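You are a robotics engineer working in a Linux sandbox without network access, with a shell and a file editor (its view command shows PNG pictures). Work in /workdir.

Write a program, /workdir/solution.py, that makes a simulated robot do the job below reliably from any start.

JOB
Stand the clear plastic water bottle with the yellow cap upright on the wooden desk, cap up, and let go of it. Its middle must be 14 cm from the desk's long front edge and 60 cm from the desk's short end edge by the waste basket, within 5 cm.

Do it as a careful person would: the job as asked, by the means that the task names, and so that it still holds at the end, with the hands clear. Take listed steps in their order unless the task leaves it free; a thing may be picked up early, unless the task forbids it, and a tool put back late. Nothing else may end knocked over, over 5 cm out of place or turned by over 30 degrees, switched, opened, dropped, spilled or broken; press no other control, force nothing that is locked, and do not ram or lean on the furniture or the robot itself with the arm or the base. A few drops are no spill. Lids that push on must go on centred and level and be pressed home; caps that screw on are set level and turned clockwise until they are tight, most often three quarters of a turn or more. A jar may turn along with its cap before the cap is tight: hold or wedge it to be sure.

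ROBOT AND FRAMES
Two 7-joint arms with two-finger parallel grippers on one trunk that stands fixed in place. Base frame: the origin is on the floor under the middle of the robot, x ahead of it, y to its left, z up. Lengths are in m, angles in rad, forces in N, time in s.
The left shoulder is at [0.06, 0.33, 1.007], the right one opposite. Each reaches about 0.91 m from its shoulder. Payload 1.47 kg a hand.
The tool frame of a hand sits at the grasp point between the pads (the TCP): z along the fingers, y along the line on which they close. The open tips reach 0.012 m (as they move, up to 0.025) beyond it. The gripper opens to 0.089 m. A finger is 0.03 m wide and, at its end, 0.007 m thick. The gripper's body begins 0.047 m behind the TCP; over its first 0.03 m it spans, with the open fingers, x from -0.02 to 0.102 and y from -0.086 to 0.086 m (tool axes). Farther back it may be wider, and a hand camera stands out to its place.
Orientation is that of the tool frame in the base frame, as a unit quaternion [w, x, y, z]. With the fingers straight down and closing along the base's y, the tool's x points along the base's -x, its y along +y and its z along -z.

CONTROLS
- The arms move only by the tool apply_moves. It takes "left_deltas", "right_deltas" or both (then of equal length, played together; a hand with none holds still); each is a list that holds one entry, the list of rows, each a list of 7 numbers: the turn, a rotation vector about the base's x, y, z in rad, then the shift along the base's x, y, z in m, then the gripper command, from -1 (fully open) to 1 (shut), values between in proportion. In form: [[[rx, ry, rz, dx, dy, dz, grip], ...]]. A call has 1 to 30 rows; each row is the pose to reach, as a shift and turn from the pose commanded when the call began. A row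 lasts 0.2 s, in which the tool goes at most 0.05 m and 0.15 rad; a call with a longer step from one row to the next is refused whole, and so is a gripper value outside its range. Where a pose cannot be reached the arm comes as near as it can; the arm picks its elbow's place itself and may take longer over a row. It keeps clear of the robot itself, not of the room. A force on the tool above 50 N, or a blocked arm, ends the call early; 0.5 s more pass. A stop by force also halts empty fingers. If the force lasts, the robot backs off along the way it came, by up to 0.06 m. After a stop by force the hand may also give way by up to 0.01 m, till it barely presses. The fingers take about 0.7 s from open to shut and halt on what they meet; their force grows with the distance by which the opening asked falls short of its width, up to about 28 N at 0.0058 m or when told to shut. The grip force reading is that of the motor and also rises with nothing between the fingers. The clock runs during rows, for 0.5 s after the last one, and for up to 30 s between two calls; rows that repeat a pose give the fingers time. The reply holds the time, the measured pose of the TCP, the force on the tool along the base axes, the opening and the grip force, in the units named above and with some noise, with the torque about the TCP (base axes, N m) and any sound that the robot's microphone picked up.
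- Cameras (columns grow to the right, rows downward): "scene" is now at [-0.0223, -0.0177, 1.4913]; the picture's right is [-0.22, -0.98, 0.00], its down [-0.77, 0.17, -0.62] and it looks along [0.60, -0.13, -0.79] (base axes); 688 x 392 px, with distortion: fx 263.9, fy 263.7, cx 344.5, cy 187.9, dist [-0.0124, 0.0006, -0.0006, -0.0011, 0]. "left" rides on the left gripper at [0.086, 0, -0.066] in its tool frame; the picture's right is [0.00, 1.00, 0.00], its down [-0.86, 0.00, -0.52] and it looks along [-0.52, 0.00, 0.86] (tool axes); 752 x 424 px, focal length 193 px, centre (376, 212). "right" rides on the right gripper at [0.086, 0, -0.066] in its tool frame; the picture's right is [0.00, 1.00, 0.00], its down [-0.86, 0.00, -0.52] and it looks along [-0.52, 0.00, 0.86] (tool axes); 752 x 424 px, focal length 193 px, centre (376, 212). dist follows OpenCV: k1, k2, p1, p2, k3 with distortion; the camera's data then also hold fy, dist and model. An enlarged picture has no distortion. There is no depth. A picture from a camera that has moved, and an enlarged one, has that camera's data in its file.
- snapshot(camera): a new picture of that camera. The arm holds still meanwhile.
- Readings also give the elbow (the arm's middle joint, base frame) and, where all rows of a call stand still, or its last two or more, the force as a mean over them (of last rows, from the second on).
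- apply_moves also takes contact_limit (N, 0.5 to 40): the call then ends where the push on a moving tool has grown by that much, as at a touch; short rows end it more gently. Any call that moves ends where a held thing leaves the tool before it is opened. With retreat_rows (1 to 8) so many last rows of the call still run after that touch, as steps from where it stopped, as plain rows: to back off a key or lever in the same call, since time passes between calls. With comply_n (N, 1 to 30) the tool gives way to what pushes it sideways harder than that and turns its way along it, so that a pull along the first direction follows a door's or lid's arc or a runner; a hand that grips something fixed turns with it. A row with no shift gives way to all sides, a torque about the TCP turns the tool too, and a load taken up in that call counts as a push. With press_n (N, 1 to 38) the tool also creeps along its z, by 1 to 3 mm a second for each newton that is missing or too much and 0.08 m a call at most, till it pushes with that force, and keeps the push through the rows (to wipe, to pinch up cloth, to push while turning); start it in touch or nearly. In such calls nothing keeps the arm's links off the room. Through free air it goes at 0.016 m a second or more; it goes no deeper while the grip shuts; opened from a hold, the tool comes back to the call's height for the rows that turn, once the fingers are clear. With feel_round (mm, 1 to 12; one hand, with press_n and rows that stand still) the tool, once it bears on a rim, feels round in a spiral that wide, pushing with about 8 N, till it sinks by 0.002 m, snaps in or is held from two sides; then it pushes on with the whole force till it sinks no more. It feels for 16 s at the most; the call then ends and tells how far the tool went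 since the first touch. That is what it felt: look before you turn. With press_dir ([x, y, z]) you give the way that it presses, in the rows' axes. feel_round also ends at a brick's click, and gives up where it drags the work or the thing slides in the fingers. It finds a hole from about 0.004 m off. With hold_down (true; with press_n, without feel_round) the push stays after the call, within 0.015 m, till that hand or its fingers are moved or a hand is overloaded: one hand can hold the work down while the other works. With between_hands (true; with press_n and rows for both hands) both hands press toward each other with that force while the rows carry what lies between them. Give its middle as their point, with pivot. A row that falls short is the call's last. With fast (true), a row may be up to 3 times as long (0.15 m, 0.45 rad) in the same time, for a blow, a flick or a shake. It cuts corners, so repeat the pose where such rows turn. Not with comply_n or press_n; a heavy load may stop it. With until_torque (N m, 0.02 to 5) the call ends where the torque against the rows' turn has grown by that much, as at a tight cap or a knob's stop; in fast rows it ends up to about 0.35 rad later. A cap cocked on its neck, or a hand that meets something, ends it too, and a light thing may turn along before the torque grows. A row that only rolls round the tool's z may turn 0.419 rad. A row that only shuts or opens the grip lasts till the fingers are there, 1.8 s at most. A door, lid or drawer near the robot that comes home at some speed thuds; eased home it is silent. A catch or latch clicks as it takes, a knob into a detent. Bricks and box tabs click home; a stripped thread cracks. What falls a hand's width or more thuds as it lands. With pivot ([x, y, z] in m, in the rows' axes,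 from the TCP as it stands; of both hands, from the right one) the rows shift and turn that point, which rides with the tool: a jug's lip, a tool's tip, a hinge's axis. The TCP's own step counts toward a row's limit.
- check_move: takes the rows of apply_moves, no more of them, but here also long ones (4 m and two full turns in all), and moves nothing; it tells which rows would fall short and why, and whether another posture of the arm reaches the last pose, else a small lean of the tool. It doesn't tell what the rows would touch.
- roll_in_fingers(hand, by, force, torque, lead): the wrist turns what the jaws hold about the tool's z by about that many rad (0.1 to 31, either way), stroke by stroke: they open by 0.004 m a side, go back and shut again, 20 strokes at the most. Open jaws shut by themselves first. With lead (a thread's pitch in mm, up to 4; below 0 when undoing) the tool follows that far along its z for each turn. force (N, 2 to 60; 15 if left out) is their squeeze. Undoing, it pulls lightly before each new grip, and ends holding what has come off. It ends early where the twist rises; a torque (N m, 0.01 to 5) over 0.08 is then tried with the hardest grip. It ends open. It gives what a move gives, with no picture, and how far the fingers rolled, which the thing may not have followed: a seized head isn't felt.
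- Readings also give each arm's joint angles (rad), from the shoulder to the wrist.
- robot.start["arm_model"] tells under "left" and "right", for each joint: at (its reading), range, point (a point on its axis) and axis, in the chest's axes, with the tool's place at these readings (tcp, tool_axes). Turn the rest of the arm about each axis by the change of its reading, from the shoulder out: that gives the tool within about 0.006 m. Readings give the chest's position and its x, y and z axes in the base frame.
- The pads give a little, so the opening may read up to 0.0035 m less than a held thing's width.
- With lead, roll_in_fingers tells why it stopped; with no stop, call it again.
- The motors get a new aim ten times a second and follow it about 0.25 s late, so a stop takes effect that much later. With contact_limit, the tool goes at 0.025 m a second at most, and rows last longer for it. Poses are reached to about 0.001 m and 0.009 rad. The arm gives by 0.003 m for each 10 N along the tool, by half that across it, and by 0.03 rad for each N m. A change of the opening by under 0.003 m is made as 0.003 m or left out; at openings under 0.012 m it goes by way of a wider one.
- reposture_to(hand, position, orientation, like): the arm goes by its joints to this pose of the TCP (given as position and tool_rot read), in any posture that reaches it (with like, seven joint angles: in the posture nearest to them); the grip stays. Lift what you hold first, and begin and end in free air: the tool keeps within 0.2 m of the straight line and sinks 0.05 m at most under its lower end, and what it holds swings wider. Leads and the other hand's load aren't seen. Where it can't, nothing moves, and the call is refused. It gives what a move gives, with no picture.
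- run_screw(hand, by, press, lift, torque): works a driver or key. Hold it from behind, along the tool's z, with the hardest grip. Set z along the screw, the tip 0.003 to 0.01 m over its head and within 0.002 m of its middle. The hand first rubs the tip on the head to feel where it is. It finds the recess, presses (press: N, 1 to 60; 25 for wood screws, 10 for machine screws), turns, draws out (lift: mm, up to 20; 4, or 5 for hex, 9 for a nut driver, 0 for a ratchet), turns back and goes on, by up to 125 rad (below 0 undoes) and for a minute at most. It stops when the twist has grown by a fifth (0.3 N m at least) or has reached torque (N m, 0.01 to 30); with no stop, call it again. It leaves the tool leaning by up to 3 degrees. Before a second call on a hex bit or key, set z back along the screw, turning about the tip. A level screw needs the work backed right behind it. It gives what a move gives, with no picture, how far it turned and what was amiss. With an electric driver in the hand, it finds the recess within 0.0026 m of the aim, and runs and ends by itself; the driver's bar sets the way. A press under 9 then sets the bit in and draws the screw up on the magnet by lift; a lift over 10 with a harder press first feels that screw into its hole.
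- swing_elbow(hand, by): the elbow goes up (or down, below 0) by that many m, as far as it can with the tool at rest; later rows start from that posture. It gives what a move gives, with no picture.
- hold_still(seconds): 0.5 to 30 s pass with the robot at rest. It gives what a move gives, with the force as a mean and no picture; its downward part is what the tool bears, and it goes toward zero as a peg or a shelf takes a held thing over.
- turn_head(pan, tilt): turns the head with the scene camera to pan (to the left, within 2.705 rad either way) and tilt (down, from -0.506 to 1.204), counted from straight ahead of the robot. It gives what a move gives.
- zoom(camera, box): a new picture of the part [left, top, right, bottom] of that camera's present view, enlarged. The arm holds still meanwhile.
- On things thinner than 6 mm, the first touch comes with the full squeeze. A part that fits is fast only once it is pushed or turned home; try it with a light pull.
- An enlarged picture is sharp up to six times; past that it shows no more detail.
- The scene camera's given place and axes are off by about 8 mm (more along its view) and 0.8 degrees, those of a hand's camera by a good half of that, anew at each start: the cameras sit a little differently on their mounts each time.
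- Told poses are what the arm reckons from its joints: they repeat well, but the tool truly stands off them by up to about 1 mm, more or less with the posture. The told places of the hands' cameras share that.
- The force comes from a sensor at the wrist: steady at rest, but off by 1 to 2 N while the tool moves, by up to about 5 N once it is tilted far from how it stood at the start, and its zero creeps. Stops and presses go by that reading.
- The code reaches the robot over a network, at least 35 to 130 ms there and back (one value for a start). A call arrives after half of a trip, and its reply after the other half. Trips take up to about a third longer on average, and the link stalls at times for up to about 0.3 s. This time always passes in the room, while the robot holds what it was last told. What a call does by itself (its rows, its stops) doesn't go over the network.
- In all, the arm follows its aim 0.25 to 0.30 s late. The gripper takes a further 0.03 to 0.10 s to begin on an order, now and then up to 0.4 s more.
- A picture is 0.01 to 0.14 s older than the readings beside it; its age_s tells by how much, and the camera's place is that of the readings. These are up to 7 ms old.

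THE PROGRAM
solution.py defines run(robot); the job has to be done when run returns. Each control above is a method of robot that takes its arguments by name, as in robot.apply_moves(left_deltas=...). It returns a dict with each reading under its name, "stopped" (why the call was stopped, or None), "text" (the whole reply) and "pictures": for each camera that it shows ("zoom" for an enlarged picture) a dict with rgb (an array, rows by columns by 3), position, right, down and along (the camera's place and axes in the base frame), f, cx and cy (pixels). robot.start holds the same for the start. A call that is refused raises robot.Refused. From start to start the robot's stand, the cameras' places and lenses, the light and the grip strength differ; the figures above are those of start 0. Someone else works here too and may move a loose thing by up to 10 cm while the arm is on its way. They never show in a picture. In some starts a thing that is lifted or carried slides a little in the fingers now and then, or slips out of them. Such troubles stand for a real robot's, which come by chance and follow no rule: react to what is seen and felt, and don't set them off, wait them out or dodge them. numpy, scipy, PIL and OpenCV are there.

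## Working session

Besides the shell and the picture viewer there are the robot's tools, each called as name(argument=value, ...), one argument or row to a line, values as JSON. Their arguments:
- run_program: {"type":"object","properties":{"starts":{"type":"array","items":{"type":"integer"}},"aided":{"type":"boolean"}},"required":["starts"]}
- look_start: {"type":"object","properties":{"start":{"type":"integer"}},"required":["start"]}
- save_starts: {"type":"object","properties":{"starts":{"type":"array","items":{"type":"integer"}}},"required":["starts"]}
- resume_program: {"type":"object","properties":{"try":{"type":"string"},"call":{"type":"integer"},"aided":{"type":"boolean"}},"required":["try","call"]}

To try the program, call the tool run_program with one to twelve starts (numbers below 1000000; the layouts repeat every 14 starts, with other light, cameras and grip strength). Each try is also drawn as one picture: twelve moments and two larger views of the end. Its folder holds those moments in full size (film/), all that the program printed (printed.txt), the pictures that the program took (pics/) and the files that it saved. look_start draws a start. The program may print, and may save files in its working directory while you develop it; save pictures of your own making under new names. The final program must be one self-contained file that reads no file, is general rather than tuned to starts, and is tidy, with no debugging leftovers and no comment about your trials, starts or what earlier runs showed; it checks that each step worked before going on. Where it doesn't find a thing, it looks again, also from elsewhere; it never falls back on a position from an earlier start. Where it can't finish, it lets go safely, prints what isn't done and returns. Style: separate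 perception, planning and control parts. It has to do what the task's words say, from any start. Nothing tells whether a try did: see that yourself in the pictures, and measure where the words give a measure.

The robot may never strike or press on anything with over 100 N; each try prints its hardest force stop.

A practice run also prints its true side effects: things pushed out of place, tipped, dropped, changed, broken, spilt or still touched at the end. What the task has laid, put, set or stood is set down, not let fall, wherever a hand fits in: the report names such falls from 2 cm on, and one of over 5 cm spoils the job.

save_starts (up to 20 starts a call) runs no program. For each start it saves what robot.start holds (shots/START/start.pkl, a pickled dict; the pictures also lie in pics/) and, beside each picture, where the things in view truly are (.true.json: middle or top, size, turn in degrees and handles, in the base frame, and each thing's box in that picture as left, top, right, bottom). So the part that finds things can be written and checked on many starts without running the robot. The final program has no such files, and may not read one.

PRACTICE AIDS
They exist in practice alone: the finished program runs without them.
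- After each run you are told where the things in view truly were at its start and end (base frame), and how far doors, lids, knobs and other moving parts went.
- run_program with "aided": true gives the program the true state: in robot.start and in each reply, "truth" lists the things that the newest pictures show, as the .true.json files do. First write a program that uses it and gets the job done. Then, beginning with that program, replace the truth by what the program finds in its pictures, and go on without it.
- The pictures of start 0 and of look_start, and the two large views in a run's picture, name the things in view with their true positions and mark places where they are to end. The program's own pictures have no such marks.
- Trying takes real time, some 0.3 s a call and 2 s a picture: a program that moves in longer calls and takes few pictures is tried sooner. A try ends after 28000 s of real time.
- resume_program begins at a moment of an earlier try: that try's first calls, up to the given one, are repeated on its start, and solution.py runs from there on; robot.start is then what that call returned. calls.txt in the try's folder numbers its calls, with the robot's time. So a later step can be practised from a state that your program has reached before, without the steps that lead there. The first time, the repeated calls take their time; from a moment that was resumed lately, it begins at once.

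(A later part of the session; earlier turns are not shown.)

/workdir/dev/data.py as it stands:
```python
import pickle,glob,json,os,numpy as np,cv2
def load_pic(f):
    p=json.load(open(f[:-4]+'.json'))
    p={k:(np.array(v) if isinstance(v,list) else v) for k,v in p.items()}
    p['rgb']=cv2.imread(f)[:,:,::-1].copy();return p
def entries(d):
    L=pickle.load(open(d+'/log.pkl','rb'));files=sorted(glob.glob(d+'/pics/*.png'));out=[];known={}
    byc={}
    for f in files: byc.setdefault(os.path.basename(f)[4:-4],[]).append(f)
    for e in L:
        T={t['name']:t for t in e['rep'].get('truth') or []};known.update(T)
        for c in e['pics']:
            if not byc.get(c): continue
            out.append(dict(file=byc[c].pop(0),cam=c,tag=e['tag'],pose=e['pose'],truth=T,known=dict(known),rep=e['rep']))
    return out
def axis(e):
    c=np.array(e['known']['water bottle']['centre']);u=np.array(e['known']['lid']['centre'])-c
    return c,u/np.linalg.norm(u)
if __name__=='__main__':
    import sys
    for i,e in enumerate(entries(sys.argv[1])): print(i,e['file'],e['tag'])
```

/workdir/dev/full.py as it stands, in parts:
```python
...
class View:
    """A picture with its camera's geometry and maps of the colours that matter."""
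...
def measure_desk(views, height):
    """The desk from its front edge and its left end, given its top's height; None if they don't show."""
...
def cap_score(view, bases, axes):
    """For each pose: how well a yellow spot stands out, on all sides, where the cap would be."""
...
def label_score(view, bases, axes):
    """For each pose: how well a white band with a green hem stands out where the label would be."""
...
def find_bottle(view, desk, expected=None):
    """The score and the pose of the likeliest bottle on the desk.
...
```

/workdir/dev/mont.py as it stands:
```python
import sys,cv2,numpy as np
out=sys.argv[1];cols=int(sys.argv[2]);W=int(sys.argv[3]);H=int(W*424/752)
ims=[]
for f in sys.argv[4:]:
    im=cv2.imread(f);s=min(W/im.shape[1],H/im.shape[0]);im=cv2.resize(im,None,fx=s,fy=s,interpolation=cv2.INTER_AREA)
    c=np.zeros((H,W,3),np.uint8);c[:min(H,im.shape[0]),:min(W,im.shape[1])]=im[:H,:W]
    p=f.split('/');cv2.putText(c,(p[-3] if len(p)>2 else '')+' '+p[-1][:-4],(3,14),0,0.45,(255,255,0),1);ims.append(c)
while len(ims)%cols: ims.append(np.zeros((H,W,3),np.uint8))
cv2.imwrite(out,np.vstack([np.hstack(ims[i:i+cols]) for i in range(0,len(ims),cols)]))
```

run_program(
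  starts=[100,101,102,103,104,105,106,107,108,109,110,111],
  aided=false,
)

```text
start 100: the program ran to its end; ended at 53 s after 29 calls; force stops 0; side effects: none; picture: runs/015_start100/film.png
truly, at the start (base frame, m): water bottle middle [0.681, 0.156, 0.782], turned -180.0 degrees; side desk front top [0.69, -0.08, 0.75], turned -90.0 degrees; lid middle [0.681, 0.259, 0.782], turned -180.0 degrees; screen cleaning pad middle [0.69, 0.024, 0.764], turned 0.0 degrees
truly, at the end (base frame, m): water bottle middle [0.688, -0.101, 0.856], turned 111.0 degrees; side desk front top [0.69, -0.08, 0.75], turned -90.0 degrees; lid middle [0.688, -0.101, 0.96], turned 111.0 degrees; screen cleaning pad middle [0.69, 0.024, 0.764], turned 0.0 degrees; percussion shaker middle [0.865, -0.065, 0.805], turned -90.0 degrees; cassette middle [0.855, 0.04, 0.755], turned -96.0 degrees; touch stylus middle [0.84, -0.2, 0.754], turned -85.0 degrees
truly, parts that move: tape stop key slides from 0 (shut) to 4 (open) mm: -0 at the start, -0 to -0 on the way, -0 at the end; tape play key slides from 0 (shut) to 4 (open) mm: -0 at the start, -0 to -0 on the way, -0 at the end; tape rewind key slides from 0 (shut) to 4 (open) mm: -0 at the start, -0 to -0 on the way, -0 at the end; cassette lid turns from 0 (shut) to 100 (open) degrees: -0 at the start, -0 to -0 on the way, -0 at the end; top grey drawer unit drawer slides from 0 (shut) to 455 (open) mm: 0 at the start, 0 to 0 on the way, 0 at the end
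Done: the bottle stands 0.139 m from the front edge and 0.599 m from the end.

start 101: the program ran to its end; ended at 52 s after 29 calls; force stops 0; side effects: none; picture: runs/015_start101/film.png
truly, at the start (base frame, m): water bottle middle [0.631, 0.106, 0.782], turned -180.0 degrees; side desk front top [0.64, -0.13, 0.75], turned -90.0 degrees; lid middle [0.631, 0.209, 0.782], turned -180.0 degrees; screen cleaning pad middle [0.64, -0.027, 0.764], turned 0.0 degrees
truly, at the end (base frame, m): water bottle middle [0.639, -0.151, 0.856], turned 105.0 degrees; side desk front top [0.64, -0.13, 0.75], turned -90.0 degrees; lid middle [0.639, -0.151, 0.96], turned 105.0 degrees; screen cleaning pad middle [0.64, -0.027, 0.764], turned 0.0 degrees; percussion shaker middle [0.815, -0.115, 0.805], turned -90.0 degrees; cassette middle [0.805, -0.01, 0.755], turned -96.0 degrees; touch stylus middle [0.79, -0.251, 0.754], turned -85.0 degrees
truly, parts that move: tape stop key slides from 0 (shut) to 4 (open) mm: -0 at the start, -0 to -0 on the way, -0 at the end; tape play key slides from 0 (shut) to 4 (open) mm: -0 at the start, -0 to -0 on the way, -0 at the end; tape rewind key slides from 0 (shut) to 4 (open) mm: -0 at the start, -0 to -0 on the way, -0 at the end; cassette lid turns from 0 (shut) to 100 (open) degrees: -0 at the start, -0 to -0 on the way, -0 at the end; top grey drawer unit drawer slides from 0 (shut) to 455 (open) mm: 0 at the start, 0 to 0 on the way, 0 at the end
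Done: the bottle stands 0.145 m from the front edge and 0.592 m from the end.

start 102: the program ran to its end; ended at 49 s after 29 calls; force stops 0; side effects: none; picture: runs/015_start102/film.png
truly, at the start (base frame, m): water bottle middle [0.681, 0.106, 0.782], turned -180.0 degrees; side desk front top [0.69, -0.13, 0.75], turned -90.0 degrees; screen cleaning pad middle [0.69, -0.027, 0.764], turned 0.0 degrees; lid middle [0.681, 0.209, 0.782], turned -180.0 degrees; touch stylus middle [0.84, -0.251, 0.754], turned -85.0 degrees; percussion shaker middle [0.865, -0.115, 0.805], turned -90.0 degrees; cassette middle [0.855, -0.01, 0.755], turned -96.0 degrees
truly, at the end (base frame, m): water bottle middle [0.698, -0.155, 0.856], turned 108.0 degrees; side desk front top [0.69, -0.13, 0.75], turned -90.0 degrees; lid middle [0.698, -0.155, 0.96], turned 108.0 degrees; screen cleaning pad middle [0.69, -0.027, 0.764], turned 0.0 degrees; percussion shaker middle [0.865, -0.115, 0.805], turned -90.0 degrees; cassette middle [0.855, -0.01, 0.755], turned -96.0 degrees; touch stylus middle [0.84, -0.251, 0.754], turned -85.0 degrees
truly, parts that move: tape stop key slides from 0 (shut) to 4 (open) mm: -0 at the start, -0 to -0 on the way, -0 at the end; tape play key slides from 0 (shut) to 4 (open) mm: -0 at the start, -0 to -0 on the way, -0 at the end; tape rewind key slides from 0 (shut) to 4 (open) mm: -0 at the start, -0 to -0 on the way, -0 at the end; cassette lid turns from 0 (shut) to 100 (open) degrees: -0 at the start, -0 to -0 on the way, -0 at the end; top grey drawer unit drawer slides from 0 (shut) to 455 (open) mm: 0 at the start, 0 to 0 on the way, 0 at the end
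Done: the bottle stands 0.138 m from the front edge and 0.601 m from the end.

start 103: the program ran to its end; ended at 52 s after 30 calls; force stops 0; side effects: none; picture: runs/015_start103/film.png
truly, at the start (base frame, m): water bottle middle [0.681, 0.156, 0.782], turned -180.0 degrees; side desk front top [0.69, -0.08, 0.75], turned -90.0 degrees; lid middle [0.681, 0.259, 0.782], turned -180.0 degrees; screen cleaning pad middle [0.69, 0.024, 0.764], turned 0.0 degrees
truly, at the end (base frame, m): water bottle middle [0.691, -0.102, 0.856], turned 110.0 degrees; side desk front top [0.69, -0.08, 0.75], turned -90.0 degrees; lid middle [0.691, -0.102, 0.96], turned 110.0 degrees; screen cleaning pad middle [0.69, 0.024, 0.764], turned 0.0 degrees; percussion shaker middle [0.865, -0.065, 0.805], turned -90.0 degrees; cassette middle [0.855, 0.04, 0.755], turned -96.0 degrees; touch stylus middle [0.84, -0.2, 0.754], turned -85.0 degrees
truly, parts that move: tape stop key slides from 0 (shut) to 4 (open) mm: -0 at the start, -0 to -0 on the way, -0 at the end; tape play key slides from 0 (shut) to 4 (open) mm: -0 at the start, -0 to -0 on the way, -0 at the end; tape rewind key slides from 0 (shut) to 4 (open) mm: -0 at the start, -0 to -0 on the way, -0 at the end; cassette lid turns from 0 (shut) to 100 (open) degrees: -0 at the start, -0 to -0 on the way, -0 at the end; top grey drawer unit drawer slides from 0 (shut) to 455 (open) mm: 0 at the start, 0 to 0 on the way, 0 at the end
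Done: the bottle stands 0.149 m from the front edge and 0.590 m from the end.

start 104: the program ran to its end; ended at 53 s after 29 calls; force stops 0; side effects: none; picture: runs/015_start104/film.png
truly, at the start (base frame, m): water bottle middle [0.631, 0.106, 0.782], turned -180.0 degrees; side desk front top [0.64, -0.13, 0.75], turned -90.0 degrees; lid middle [0.631, 0.209, 0.782], turned -180.0 degrees; touch stylus middle [0.79, -0.25, 0.754], turned -85.0 degrees; percussion shaker middle [0.815, -0.115, 0.805], turned -90.0 degrees; screen cleaning pad middle [0.64, -0.026, 0.764], turned 0.0 degrees; red patch lead middle [0.888, -0.387, 0.769]; yellow patch lead middle [0.88, -0.464, 0.769]
truly, at the end (base frame, m): water bottle middle [0.644, -0.138, 0.856], turned 107.0 degrees; side desk front top [0.64, -0.13, 0.75], turned -90.0 degrees; lid middle [0.644, -0.138, 0.96], turned 107.0 degrees; screen cleaning pad middle [0.64, -0.026, 0.764], turned 0.0 degrees; percussion shaker middle [0.815, -0.115, 0.805], turned -90.0 degrees; cassette middle [0.805, -0.01, 0.755], turned -96.0 degrees; touch stylus middle [0.79, -0.25, 0.754], turned -85.0 degrees
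truly, parts that move: tape stop key slides from 0 (shut) to 4 (open) mm: -0 at the start, -0 to -0 on the way, -0 at the end; tape play key slides from 0 (shut) to 4 (open) mm: -0 at the start, -0 to -0 on the way, -0 at the end; tape rewind key slides from 0 (shut) to 4 (open) mm: -0 at the start, -0 to -0 on the way, -0 at the end; cassette lid turns from 0 (shut) to 100 (open) degrees: -0 at the start, -0 to -0 on the way, -0 at the end; top grey drawer unit drawer slides from 0 (shut) to 455 (open) mm: 0 at the start, 0 to 0 on the way, 0 at the end
Done: the bottle stands 0.138 m from the front edge and 0.600 m from the end.

start 105: the program ran to its end; ended at 95 s after 48 calls; force stops 0; side effects: none; picture: runs/015_start105/film.png
truly, at the start (base frame, m): water bottle middle [0.681, 0.106, 0.782], turned -180.0 degrees; side desk front top [0.69, -0.13, 0.75], turned -90.0 degrees; touch stylus middle [0.84, -0.251, 0.754], turned -85.0 degrees; screen cleaning pad middle [0.69, -0.027, 0.764], turned 0.0 degrees; percussion shaker middle [0.865, -0.115, 0.805], turned -90.0 degrees
truly, at the end (base frame, m): water bottle middle [0.692, -0.162, 0.856], turned 107.0 degrees; side desk front top [0.69, -0.13, 0.75], turned -90.0 degrees; lid middle [0.692, -0.162, 0.96], turned 107.0 degrees; screen cleaning pad middle [0.69, -0.027, 0.764], turned 0.0 degrees; percussion shaker middle [0.865, -0.115, 0.805], turned -90.0 degrees; cassette middle [0.855, -0.01, 0.755], turned -96.0 degrees; touch stylus middle [0.84, -0.251, 0.754], turned -85.0 degrees
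truly, parts that move: tape rewind key slides from 0 (shut) to 4 (open) mm: -0 at the start, -0 to -0 on the way, -0 at the end; tape play key slides from 0 (shut) to 4 (open) mm: -0 at the start, -0 to -0 on the way, -0 at the end; tape stop key slides from 0 (shut) to 4 (open) mm: -0 at the start, -0 to -0 on the way, -0 at the end; cassette lid turns from 0 (shut) to 100 (open) degrees: -0 at the start, -0 to -0 on the way, -0 at the end; top grey drawer unit drawer slides from 0 (shut) to 455 (open) mm: 0 at the start, 0 to 0 on the way, 0 at the end
Done: the bottle stands 0.145 m from the front edge and 0.595 m from the end.

start 106: the program ran to its end; ended at 54 s after 29 calls; force stops 0; side effects: none; picture: runs/015_start106/film.png
truly, at the start (base frame, m): water bottle middle [0.681, 0.156, 0.782], turned -180.0 degrees; side desk front top [0.69, -0.08, 0.75], turned -90.0 degrees; lid middle [0.681, 0.259, 0.782], turned -180.0 degrees; screen cleaning pad middle [0.69, 0.023, 0.764], turned 0.0 degrees
truly, at the end (base frame, m): water bottle middle [0.694, -0.092, 0.856], turned 111.0 degrees; side desk front top [0.69, -0.08, 0.75], turned -90.0 degrees; lid middle [0.694, -0.092, 0.96], turned 111.0 degrees; screen cleaning pad middle [0.69, 0.023, 0.764], turned 0.0 degrees; percussion shaker middle [0.865, -0.065, 0.805], turned -90.0 degrees; cassette middle [0.855, 0.04, 0.755], turned -96.0 degrees; touch stylus middle [0.84, -0.201, 0.754], turned -85.0 degrees
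truly, parts that move: tape stop key slides from 0 (shut) to 4 (open) mm: -0 at the start, -0 to -0 on the way, -0 at the end; tape play key slides from 0 (shut) to 4 (open) mm: -0 at the start, -0 to -0 on the way, -0 at the end; tape rewind key slides from 0 (shut) to 4 (open) mm: -0 at the start, -0 to -0 on the way, -0 at the end; cassette lid turns from 0 (shut) to 100 (open) degrees: -0 at the start, -0 to -0 on the way, -0 at the end; top grey drawer unit drawer slides from 0 (shut) to 455 (open) mm: 0 at the start, 0 to 0 on the way, 0 at the end
Done: the bottle stands 0.147 m from the front edge and 0.593 m from the end.

start 107: the program ran to its end; ended at 55 s after 29 calls; force stops 0; side effects: none; picture: runs/015_start107/film.png
truly, at the start (base frame, m): water bottle middle [0.631, 0.106, 0.782], turned -180.0 degrees; side desk front top [0.64, -0.13, 0.75], turned -90.0 degrees; lid middle [0.631, 0.209, 0.782], turned -180.0 degrees; screen cleaning pad middle [0.64, -0.026, 0.764], turned 0.0 degrees; touch stylus middle [0.79, -0.25, 0.754], turned -85.0 degrees; percussion shaker middle [0.815, -0.115, 0.805], turned -90.0 degrees
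truly, at the end (base frame, m): water bottle middle [0.634, -0.14, 0.856], turned 105.0 degrees; side desk front top [0.64, -0.13, 0.75], turned -90.0 degrees; lid middle [0.634, -0.14, 0.96], turned 105.0 degrees; screen cleaning pad middle [0.64, -0.026, 0.764], turned 0.0 degrees; percussion shaker middle [0.815, -0.115, 0.805], turned -90.0 degrees; cassette middle [0.805, -0.01, 0.755], turned -96.0 degrees; touch stylus middle [0.79, -0.25, 0.754], turned -85.0 degrees
truly, parts that move: tape stop key slides from 0 (shut) to 4 (open) mm: -0 at the start, -0 to -0 on the way, -0 at the end; tape play key slides from 0 (shut) to 4 (open) mm: -0 at the start, -0 to -0 on the way, -0 at the end; tape rewind key slides from 0 (shut) to 4 (open) mm: -0 at the start, -0 to -0 on the way, -0 at the end; cassette lid turns from 0 (shut) to 100 (open) degrees: -0 at the start, -0 to -0 on the way, -0 at the end; top grey drawer unit drawer slides from 0 (shut) to 455 (open) mm: 0 at the start, 0 to 0 on the way, 0 at the end
Done: the bottle stands 0.138 m from the front edge and 0.599 m from the end.

start 108: the program ran to its end; ended at 53 s after 29 calls; force stops 0; side effects: none; picture: runs/015_start108/film.png
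truly, at the start (base frame, m): water bottle middle [0.681, 0.106, 0.782], turned -180.0 degrees; side desk front top [0.69, -0.13, 0.75], turned -90.0 degrees; lid middle [0.681, 0.209, 0.782], turned -180.0 degrees; screen cleaning pad middle [0.69, -0.027, 0.764], turned 0.0 degrees; mug middle [0.875, 0.27, 0.797], turned 50.0 degrees
truly, at the end (base frame, m): water bottle middle [0.685, -0.145, 0.856], turned 108.0 degrees; side desk front top [0.69, -0.13, 0.75], turned -90.0 degrees; lid middle [0.685, -0.145, 0.96], turned 108.0 degrees; screen cleaning pad middle [0.69, -0.027, 0.764], turned 0.0 degrees; percussion shaker middle [0.865, -0.115, 0.805], turned -90.0 degrees; cassette middle [0.855, -0.01, 0.755], turned -96.0 degrees; touch stylus middle [0.84, -0.251, 0.754], turned -85.0 degrees
truly, parts that move: tape stop key slides from 0 (shut) to 4 (open) mm: -0 at the start, -0 to -0 on the way, -0 at the end; tape play key slides from 0 (shut) to 4 (open) mm: -0 at the start, -0 to -0 on the way, -0 at the end; tape rewind key slides from 0 (shut) to 4 (open) mm: -0 at the start, -0 to -0 on the way, -0 at the end; cassette lid turns from 0 (shut) to 100 (open) degrees: -0 at the start, -0 to -0 on the way, -0 at the end; top grey drawer unit drawer slides from 0 (shut) to 455 (open) mm: 0 at the start, 0 to 0 on the way, 0 at the end
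Done: the bottle stands 0.144 m from the front edge and 0.594 m from the end.

start 109: the program ran to its end; ended at 125 s after 82 calls; force stops 0; side effects: none; picture: runs/015_start109/film.png
truly, at the start (base frame, m): water bottle middle [0.681, 0.156, 0.782], turned -180.0 degrees; side desk front top [0.69, -0.08, 0.75], turned -90.0 degrees; lid middle [0.681, 0.259, 0.782], turned -180.0 degrees
truly, at the end (base frame, m): water bottle middle [0.691, -0.101, 0.856], turned -86.0 degrees; side desk front top [0.69, -0.08, 0.75], turned -90.0 degrees; lid middle [0.691, -0.101, 0.96], turned -86.0 degrees; screen cleaning pad middle [0.69, 0.023, 0.764], turned 0.0 degrees; percussion shaker middle [0.865, -0.065, 0.805], turned -90.0 degrees; cassette middle [0.855, 0.04, 0.755], turned -96.0 degrees; touch stylus middle [0.84, -0.201, 0.754], turned -85.0 degrees
truly, parts that move: tape stop key slides from 0 (shut) to 4 (open) mm: -0 at the start, -0 to -0 on the way, -0 at the end; tape play key slides from 0 (shut) to 4 (open) mm: -0 at the start, -0 to -0 on the way, -0 at the end; tape rewind key slides from 0 (shut) to 4 (open) mm: -0 at the start, -0 to -0 on the way, -0 at the end; cassette lid turns from 0 (shut) to 100 (open) degrees: -0 at the start, -0 to -0 on the way, -0 at the end; top grey drawer unit drawer slides from 0 (shut) to 455 (open) mm: 0 at the start, 0 to 0 on the way, 0 at the end; second bay spring contact slides from 0 (shut) to 3 (open) mm: -0 at the start, -0 to -0 on the way, -0 at the end
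Looking for the bottle anew: stopped in row 6 (left hand): the held thing left the tool; the commanded pose is now the measured one
Looking for the bottle anew: stopped in row 7 (left hand): the held thing left the tool; the commanded pose is now the measured one
Looking for the bottle anew: stopped in row 5 (left hand): the held thing left the tool; the commanded pose is now the measured one
Done: the bottle stands 0.140 m from the front edge and 0.598 m from the end.

start 110: the program ran to its end; ended at 49 s after 29 calls; force stops 0; side effects: none; picture: runs/015_start110/film.png
truly, at the start (base frame, m): water bottle middle [0.681, 0.106, 0.782], turned -180.0 degrees; side desk front top [0.69, -0.13, 0.75], turned -90.0 degrees; lid middle [0.681, 0.209, 0.782], turned -180.0 degrees; screen cleaning pad middle [0.69, -0.027, 0.764], turned 0.0 degrees; mug middle [0.875, 0.27, 0.797], turned 50.0 degrees; cassette middle [0.87, 0.12, 0.755], turned -86.0 degrees; cassette middle [0.855, -0.01, 0.755], turned -96.0 degrees; tape rewind key middle [0.972, 0.164, 0.795], slid to -0.0 (shut 0.0, open 0.004); tape play key middle [0.972, 0.12, 0.795], slid to -0.0 (shut 0.0, open 0.004); tape stop key middle [0.972, 0.076, 0.795], slid to -0.0 (shut 0.0, open 0.004); percussion shaker middle [0.865, -0.115, 0.805], turned -90.0 degrees
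truly, at the end (base frame, m): water bottle middle [0.694, -0.143, 0.856], turned 108.0 degrees; side desk front top [0.69, -0.13, 0.75], turned -90.0 degrees; lid middle [0.694, -0.143, 0.96], turned 108.0 degrees; screen cleaning pad middle [0.69, -0.027, 0.764], turned 0.0 degrees; percussion shaker middle [0.865, -0.115, 0.805], turned -90.0 degrees; cassette middle [0.855, -0.01, 0.755], turned -96.0 degrees; touch stylus middle [0.84, -0.251, 0.754], turned -85.0 degrees
truly, parts that move: tape rewind key slides from 0 (shut) to 4 (open) mm: -0 at the start, -0 to -0 on the way, -0 at the end; tape play key slides from 0 (shut) to 4 (open) mm: -0 at the start, -0 to -0 on the way, -0 at the end; tape stop key slides from 0 (shut) to 4 (open) mm: -0 at the start, -0 to -0 on the way, -0 at the end; cassette lid turns from 0 (shut) to 100 (open) degrees: -0 at the start, -0 to -0 on the way, -0 at the end; top grey drawer unit drawer slides from 0 (shut) to 455 (open) mm: 0 at the start, 0 to 0 on the way, 0 at the end
Done: the bottle stands 0.140 m from the front edge and 0.599 m from the end.

start 111: the program ran to its end; ended at 54 s after 29 calls; force stops 0; side effects: none; picture: runs/015_start111/film.png
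truly, at the start (base frame, m): water bottle middle [0.681, 0.156, 0.782], turned -180.0 degrees; side desk front top [0.69, -0.08, 0.75], turned -90.0 degrees; lid middle [0.681, 0.259, 0.782], turned -180.0 degrees; screen cleaning pad middle [0.69, 0.023, 0.764], turned 0.0 degrees
truly, at the end (base frame, m): water bottle middle [0.695, -0.088, 0.856], turned 112.0 degrees; side desk front top [0.69, -0.08, 0.75], turned -90.0 degrees; lid middle [0.695, -0.088, 0.96], turned 112.0 degrees; screen cleaning pad middle [0.69, 0.023, 0.764], turned 0.0 degrees; percussion shaker middle [0.865, -0.065, 0.805], turned -90.0 degrees; cassette middle [0.855, 0.04, 0.755], turned -96.0 degrees; touch stylus middle [0.84, -0.201, 0.754], turned -85.0 degrees
truly, parts that move: tape stop key slides from 0 (shut) to 4 (open) mm: -0 at the start, -0 to -0 on the way, -0 at the end; tape play key slides from 0 (shut) to 4 (open) mm: -0 at the start, -0 to -0 on the way, -0 at the end; tape rewind key slides from 0 (shut) to 4 (open) mm: -0 at the start, -0 to -0 on the way, -0 at the end; cassette lid turns from 0 (shut) to 100 (open) degrees: -0 at the start, -0 to -0 on the way, -0 at the end; top grey drawer unit drawer slides from 0 (shut) to 455 (open) mm: 0 at the start, 0 to 0 on the way, 0 at the end
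Done: the bottle stands 0.143 m from the front edge and 0.594 m from the end.
```

View /workdir/runs/015_start109/film.png

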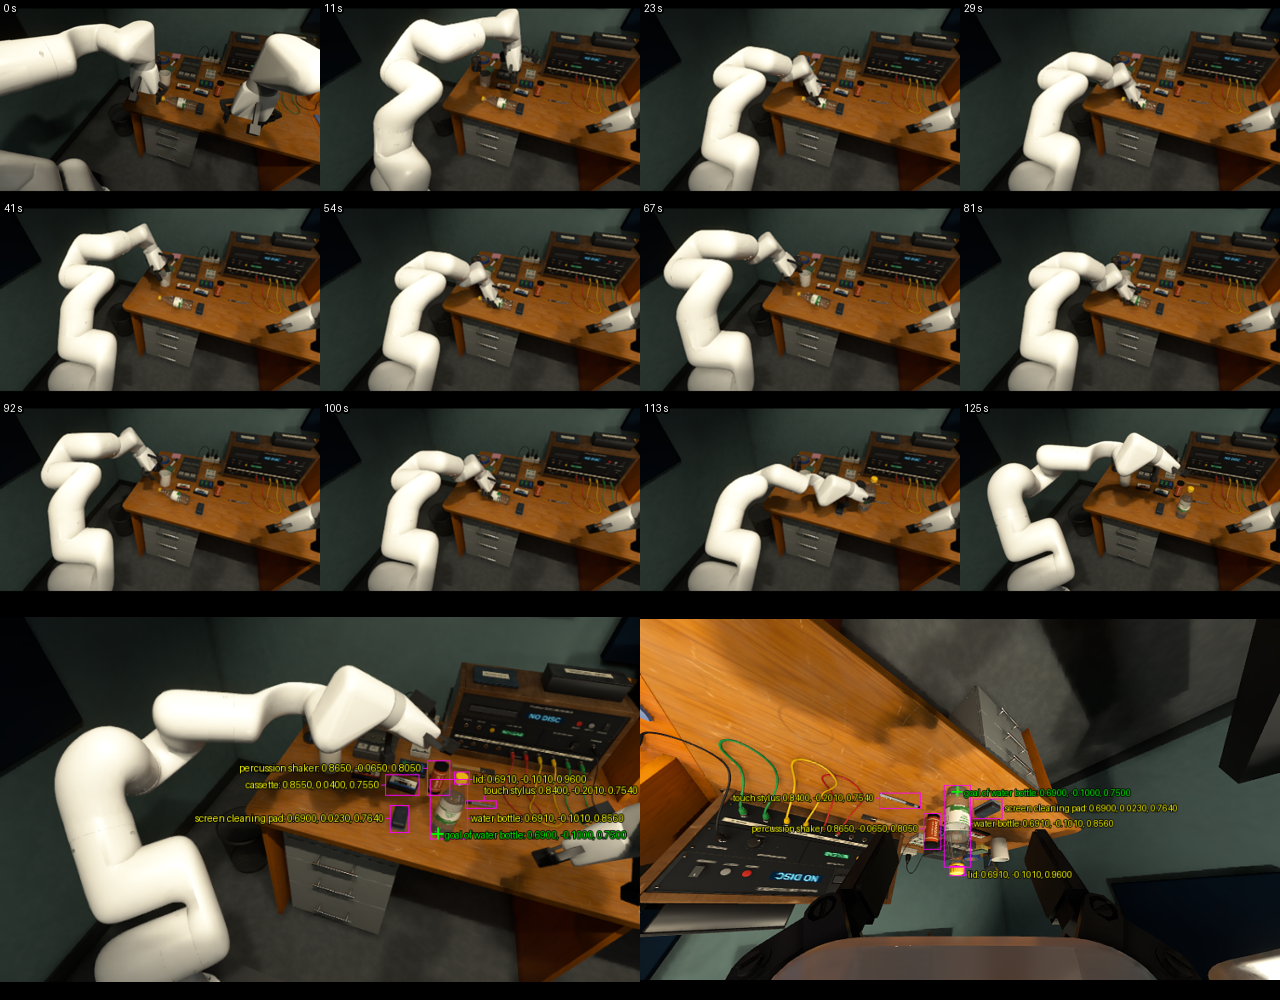

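```bash
cd /workdir/runs; ls 015_start105 015_start105/pics; cut -c1-200 015_start105/calls.txt; echo; cut -c1-160 015_start109/calls.txt
```

```text
015_start105:
calls.txt
film
film.png
pics
printed.txt
solution.py

015_start105/pics:
000_left.json
000_left.png
000_right.json
000_right.png
000_scene.json
000_scene.png
005_left.json
005_left.png
007_left.json
007_left.png
011_left.json
011_left.png
012_left.json
012_left.png
013_right.json
013_right.png
015_right.json
015_right.png
018_left.json
018_left.png
022_right.json
022_right.png
024_left.json
024_left.png
027_right.json
027_right.png
031_left.json
031_left.png
034_left.json
034_left.png
038_left.json
038_left.png
041_left.json
041_left.png
046_left.json
046_left.png
053_right.json
053_right.png
057_right.json
057_right.png
061_left.json
061_left.png
062_right.json
062_right.png
1 6.7 s reposture_to
2 12.3 s reposture_to
3 12.4 s snapshot
4 14.1 s reposture_to
5 14.2 s snapshot
6 16.4 s reposture_to
7 18.6 s reposture_to
8 18.8 s snapshot
9 19.1 s snapshot
10 20.5 s snapshot
11 23.4 s reposture_to
12 23.6 s snapshot
13 26.1 s reposture_to
14 26.2 s snapshot
15 29.4 s reposture_to
16 31.4 s reposture_to
17 31.5 s snapshot
18 34.5 s reposture_to
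19 34.6 s snapshot
20 37.9 s reposture_to
21 38.0 s snapshot
22 42.0 s reposture_to
23 47.9 s reposture_to
24 48.1 s snapshot
25 54.1 s reposture_to
26 54.2 s snapshot
27 56.6 s reposture_to
28 56.7 s check_move
29 58.2 s apply_moves
30 58.3 s snapshot
31 60.9 s apply_moves
32 61.1 s snapshot
33 66.2 s apply_moves
34 69.8 s apply_moves
35 70.7 s apply_moves
36 70.8 s snapshot
37 72.2 s apply_moves
38 72.4 s check_move
39 77.6 s apply_moves
40 82.5 s apply_moves
41 82.6 s snapshot
42 83.9 s apply_moves
43 87.1 s apply_moves
44 87.2 s snapshot
45 89.1 s apply_moves
46 93.3 s apply_moves
47 93.4 s snapshot
48 94.8 s snapshot

1 6.2 s reposture_to
2 8.2 s reposture_to
3 8.3 s snapshot
4 9.8 s reposture_to
5 9.9 s snapshot
6 10.0 s snapshot
7 11.2 s snapshot
8 13.8 s reposture_to
9 13.9 s check_move
10 15.3 s apply_moves
11 15.4 s snapshot
12 18.0 s apply_moves
13 18.1 s snapshot
14 23.2 s apply_moves
15 26.8 s apply_moves
16 27.6 s apply_moves
17 27.7 s snapshot
18 29.4 s apply_moves
19 29.5 s check_move
20 31.2 s apply_moves
21 32.8 s apply_moves
22 35.5 s apply_moves
23 35.6 s snapshot
24 36.9 s snapshot
25 39.2 s reposture_to
26 39.3 s check_move
27 40.5 s apply_moves
28 40.6 s snapshot
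29 43.2 s apply_moves
30 43.3 s snapshot
31 48.6 s apply_moves
32 51.8 s apply_moves
33 52.7 s apply_moves
34 52.8 s snapshot
35 54.2 s apply_moves
36 54.4 s check_move
37 56.5 s apply_moves
38 58.2 s apply_moves
39 61.0 s apply_moves
40 61.1 s snapshot
41 62.3 s snapshot
42 65.3 s reposture_to
43 65.5 s check_move
44 67.0 s apply_moves
45 67.2 s snapshot
46 69.6 s apply_moves
47 69.7 s snapshot
48 75.0 s apply_moves
49 77.9 s apply_moves
50 78.8 s apply_moves
51 78.8 s snapshot
52 80.5 s apply_moves
53 80.7 s check_move
54 80.8 s check_move
55 82.6 s apply_moves
56 84.2 s apply_moves
57 86.7 s apply_moves
58 86.8 s snapshot
59 88.2 s snapshot
60 90.5 s reposture_to
61 90.6 s check_move
62 92.1 s apply_moves
63 92.2 s snapshot
64 94.9 s apply_moves
65 95.0 s snapshot
66 100.4 s apply_moves
67 103.2 s apply_moves
68 104.1 s apply_moves
69 104.2 s snapshot
70 105.9 s apply_moves
71 106.0 s check_move
72 106.1 s check_move
73 111.0 s apply_moves
74 113.1 s apply_moves
75 113.2 s snapshot
76 114.6 s apply_moves
77 117.6 s apply_moves
78 117.7 s snapshot
79 119.7 s apply_moves
80 123.5 s apply_moves
81 123.6 s snapshot
82 124.9 s snapshot
```

```bash
cd /workdir/dev; cat > t15.py <<'E'
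import sys,json,glob,numpy as np
from PIL import Image
import full as S
def load(p):
    d=json.load(open(p[:-4]+'.json')); d['rgb']=np.array(Image.open(p).convert('RGB')); return d
run=sys.argv[1]
ps=sorted(glob.glob(f'/workdir/runs/{run}/pics/*.png'))
d=json.load(open(ps[3][:-4]+'.json')); 
def pic(p):
    d=load(p)
    return d
print(d.keys())
E
python t15.py 015_start105; cat /workdir/runs/015_start105/pics/005_left.json; cat data2.py | head -60
```

```text
dict_keys(['position', 'right', 'down', 'along', 'f', 'cx', 'cy', 'age_s'])
{"position": [0.6104, 0.3756, 1.1345], "right": [-1.0, -0.0087, 0.0023], "down": [-0.0075, 0.9559, 0.2935], "along": [-0.0047, 0.2934, -0.9559], "f": 192.8, "cx": 376.0, "cy": 212.0, "age_s": 0.016}import pickle,glob,json,os,numpy as np,cv2
from data import load_pic
def snaps(d):
    L=pickle.load(open(d+'/log.pkl','rb'));files=[f for f in sorted(glob.glob(d+'/pics/*.png')) if not os.path.basename(f).startswith('000')];out=[];known={};grip=None
    for e in L:
        T={t['name']:t for t in e['rep'].get('truth') or []};known.update(T)
        if e['name']=='snapshot':
            f=files.pop(0);assert e['args']['camera'] in f,(f,e['args'])
            out.append(dict(file=f,cam=e['args']['camera'],tag=e['tag'],pose=e['pose'],truth=T,known=dict(known),rep=e['rep']))
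    assert not files,files
    return out
def true_bottle(e,S):
    c=np.array(e['known']['water bottle']['centre']);u=np.array(e['known']['lid']['centre'])-c;u/=np.linalg.norm(u)
    return S.Bottle(c-.1065*u,u)
def runs(*pats):
    return [d for p in pats for d in sorted(glob.glob('/workdir/runs/'+p)) if os.path.exists(d+'/log.pkl')]
```

```bash
cd /workdir/dev; cat > t15.py <<'E'
import sys,json,glob,os,numpy as np
from data import load_pic
import full as S
for run in sys.argv[1:]:
    ps=sorted(glob.glob(f'/workdir/runs/{run}/pics/*.png'))
    ps=[p for p in ps if not os.path.basename(p).startswith('000')]
    V=[S.View(load_pic(p)) for p in ps]
    desk=None
    for k in range(2,5):
        desk=S.measure_desk(V[:k],0.75)
        if desk is not None: break
    print(run,k,np.round(desk.corner,3))
    for p,v in zip(ps,V):
        sc,b=S.find_bottle(v,desk)
        print('  ',os.path.basename(p),round(sc,2),np.round(b.middle,3),np.round(b.axis,2),'cap',round(float(S.cap_score(v,b.base[None],b.axis[None])[0]),2),'label',round(float(S.label_score(v,b.base[None],b.axis[None])[0]),2))
E
python t15.py 015_start105; R=/workdir/runs/015_start105/pics; python mont.py /workdir/pics/v.png 2 752 $R/005_left.png $R/007_left.png $R/011_left.png $R/012_left.png $R/018_left.png $R/034_left.png && echo ok
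```

```text
015_start105 2 [0.549 0.445 0.75 ]
   005_left.png 0.31 [0.85  0.253 0.785] [0.92 0.4  0.  ] cap 0.34 label 0.29
   007_left.png 0.64 [0.677 0.098 0.786] [0.01 1.   0.  ] cap 0.43 label 0.78
   011_left.png 0.31 [0.85  0.25  0.785] [0.93 0.36 0.  ] cap 0.22 label 0.36
   012_left.png 0.4 [0.843 0.25  0.785] [0.98 0.18 0.  ] cap 0.22 label 0.53
   013_right.png 0.45 [0.682 0.115 0.776] [0.01 1.   0.  ] cap 0.22 label 0.64
   015_right.png 0.46 [0.682 0.114 0.776] [0.01 1.   0.  ] cap 0.23 label 0.63
   018_left.png 0.59 [0.675 0.092 0.791] [0.01 1.   0.  ] cap 0.38 label 0.72
   022_right.png 0.21 [ 1.086 -0.541  0.778] [0.17 0.98 0.  ] cap 0.47 label 0.14
   024_left.png 0.48 [0.68  0.097 0.786] [0.18 0.98 0.  ] cap 0.23 label 0.68
   027_right.png 0.23 [ 1.106 -0.53   0.791] [-0.16  0.99  0.  ] cap 0.59 label 0.14
   031_left.png 0.37 [ 1.193 -0.662  0.773] [-0.06  1.    0.  ] cap 0.22 label 0.47
   034_left.png 0.63 [0.677 0.097 0.787] [0. 1. 0.] cap 0.4 label 0.77
   038_left.png 0.61 [0.675 0.1   0.787] [0.01 1.   0.  ] cap 0.37 label 0.76
   041_left.png 0.54 [0.675 0.098 0.783] [-0.04  1.    0.  ] cap 0.25 label 0.78
   046_left.png 0.1 [0.596 0.114 0.78 ] [ 0.3  -0.95  0.  ] cap 0.14 label 0.08
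   053_right.png 0.26 [ 1.202 -0.564  0.776] [-0.65  0.76  0.  ] cap 0.19 label 0.29
   057_right.png 0.26 [ 1.237 -0.524  0.769] [-0.68  0.73  0.  ] cap 0.28 label 0.25
   061_left.png 0.43 [ 0.857 -0.404  0.785] [ 0.4  -0.92  0.  ] cap 0.18 label 0.64
   062_right.png 0.75 [ 0.693 -0.154  0.854] [0. 0. 1.] cap 0.92 label 0.68
ok
```

View /workdir/pics/v.png

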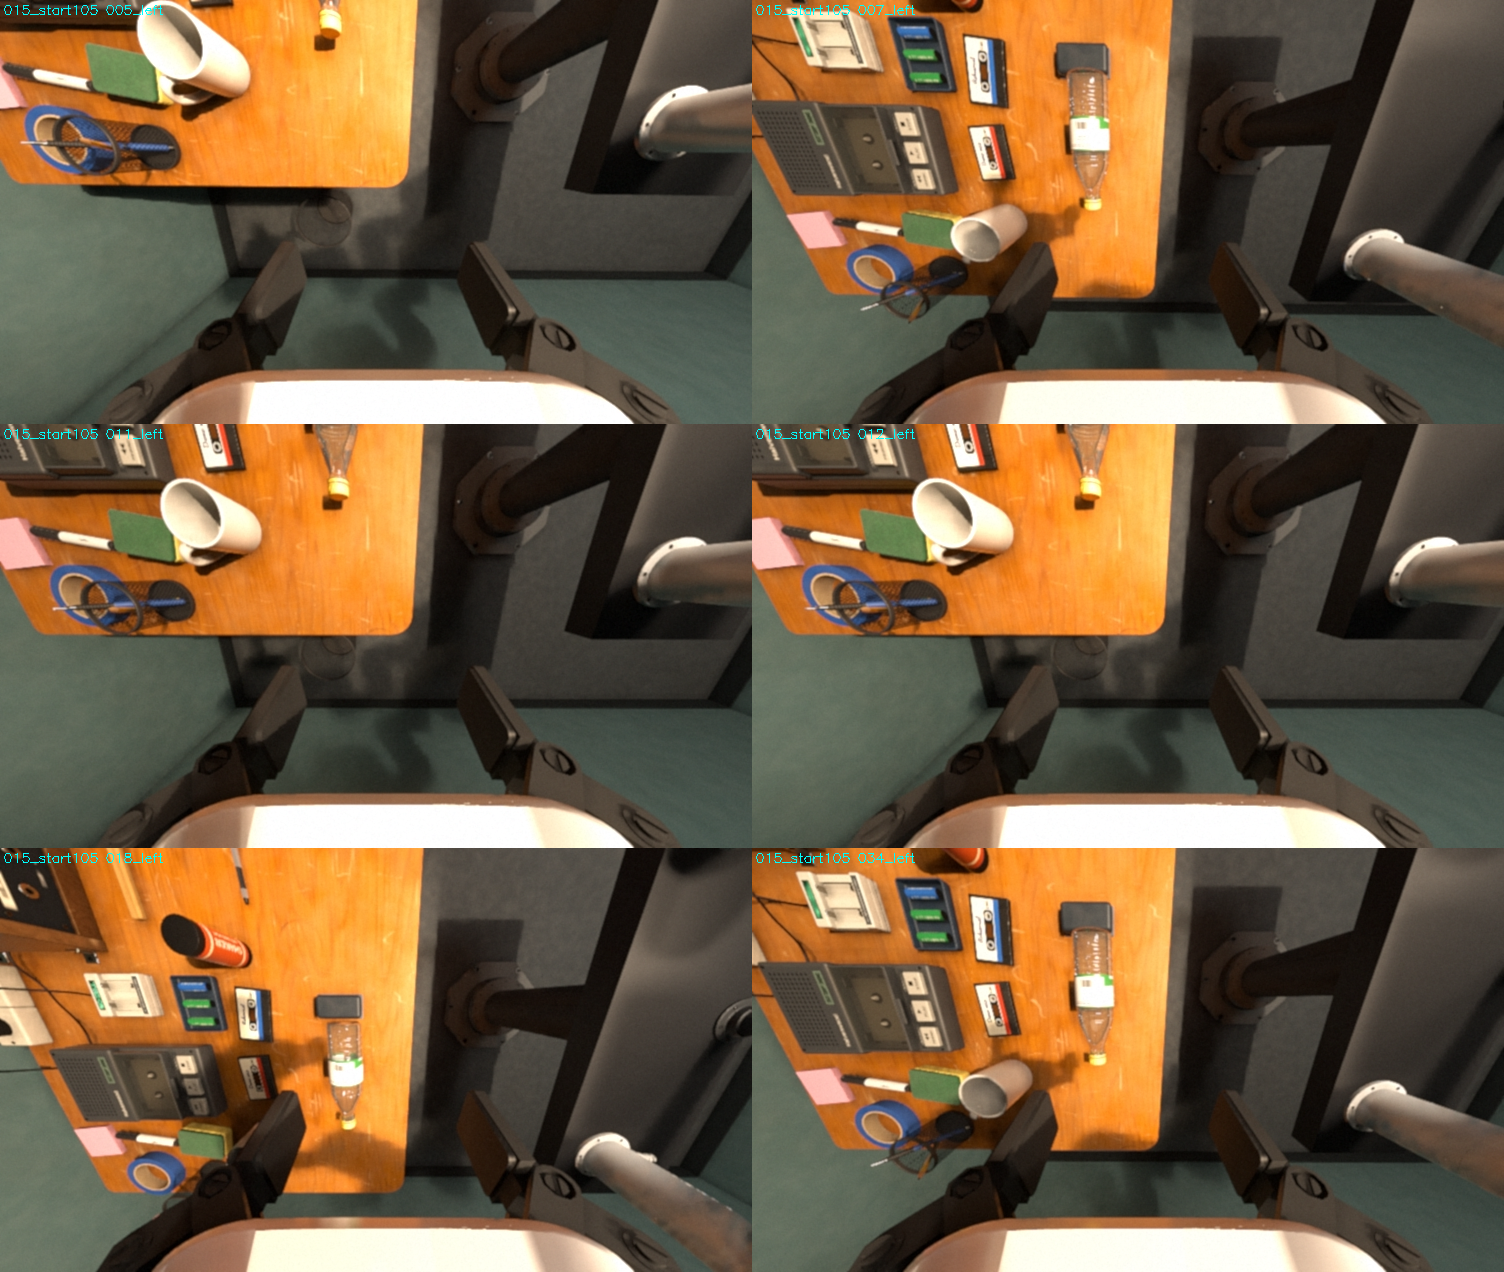

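```bash
cd /workdir/dev; cat > t16.py <<'E'
import sys,numpy as np,cv2
from data import load_pic
import importlib
S=importlib.import_module(sys.argv[1])
rows=[]
for p in sys.argv[2:]:
    v=S.View(load_pic(p))
    g=lambda m:np.repeat((np.clip(m,0,1)*255).astype(np.uint8)[...,None],3,2)
    rows.append(np.hstack([v.rgb[:330,100:500],g(v.yellow)[:330,100:500],g(v.wood)[:330,100:500],g(v.label)[:330,100:500]]))
cv2.imwrite('/workdir/pics/v.png',np.vstack(rows)[...,::-1])
E
R=/workdir/runs/015_start105/pics; python t16.py full $R/005_left.png $R/018_left.png $R/034_left.png $R/013_right.png && echo ok
python - <<'E'
from PIL import Image; import numpy as np
a=np.array(Image.open('/workdir/runs/015_start105/pics/034_left.png').convert('RGB'))
print(a[205:216,340:352].transpose(2,0,1)); print(a[210,360:400:8],a[100,380],a[250,350])
E
```

```text
ok
[[[178 190 204 207 208 213 220 202 182 182 196 212]
  [199 202 221 237 236 227 232 225 209 210 231 252]
  [247 244 255 255 255 253 255 255 255 255 255 255]
  [255 255 255 255 255 255 255 255 255 255 255 255]
  [255 255 255 255 255 255 255 253 250 246 245 249]
  [247 247 250 250 246 247 247 250 252 254 255 255]
  [255 255 255 255 255 255 255 255 255 255 255 255]
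  [255 255 255 255 255 255 255 255 255 255 255 255]
  [255 254 255 255 255 255 255 255 255 255 255 255]
  [255 254 255 255 255 255 255 255 255 255 255 255]
  [255 255 255 255 255 255 255 255 255 255 255 255]]

 [[127 137 151 156 159 165 176 161 142 144 159 170]
  [149 154 175 195 196 190 197 192 180 181 202 219]
  [200 202 220 235 234 229 239 240 237 236 242 242]
  [223 230 241 252 253 254 255 254 249 244 241 236]
  [211 224 237 246 249 252 251 245 239 232 229 230]
  [206 218 231 239 239 240 242 243 244 245 245 249]
  [226 236 246 252 254 255 255 254 253 254 255 253]
  [243 248 253 255 255 255 255 255 255 255 255 253]
  [244 244 253 255 255 255 255 255 255 255 255 254]
  [238 240 251 253 255 255 255 255 254 255 255 253]
  [221 230 248 251 252 255 255 255 254 254 250 239]]

 [[ 53  64  81  89  94 102 115 100  83  87 100 103]
  [ 60  70  98 124 129 126 134 129 115 117 134 143]
  [ 91 101 130 155 161 162 172 172 167 165 164 156]
  [ 99 115 138 159 169 179 187 181 174 166 158 143]
  [ 81 103 124 143 156 167 173 167 158 151 145 137]
  [ 72  93 115 134 143 154 162 165 164 164 162 158]
  [ 91 108 130 151 163 176 181 182 181 182 178 167]
  [107 120 141 157 169 185 190 194 195 193 185 171]
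  [108 118 143 160 171 187 194 199 199 196 185 172]
  [104 114 141 157 171 183 190 194 193 191 181 167]
  [ 90 106 135 151 163 175 185 184 181 177 165 146]]]
[[255 161  60]
 [255 166  66]
 [255 176  73]
 [255 170  67]
 [253 174  71]] [255 165  62] [255 162  60]
```

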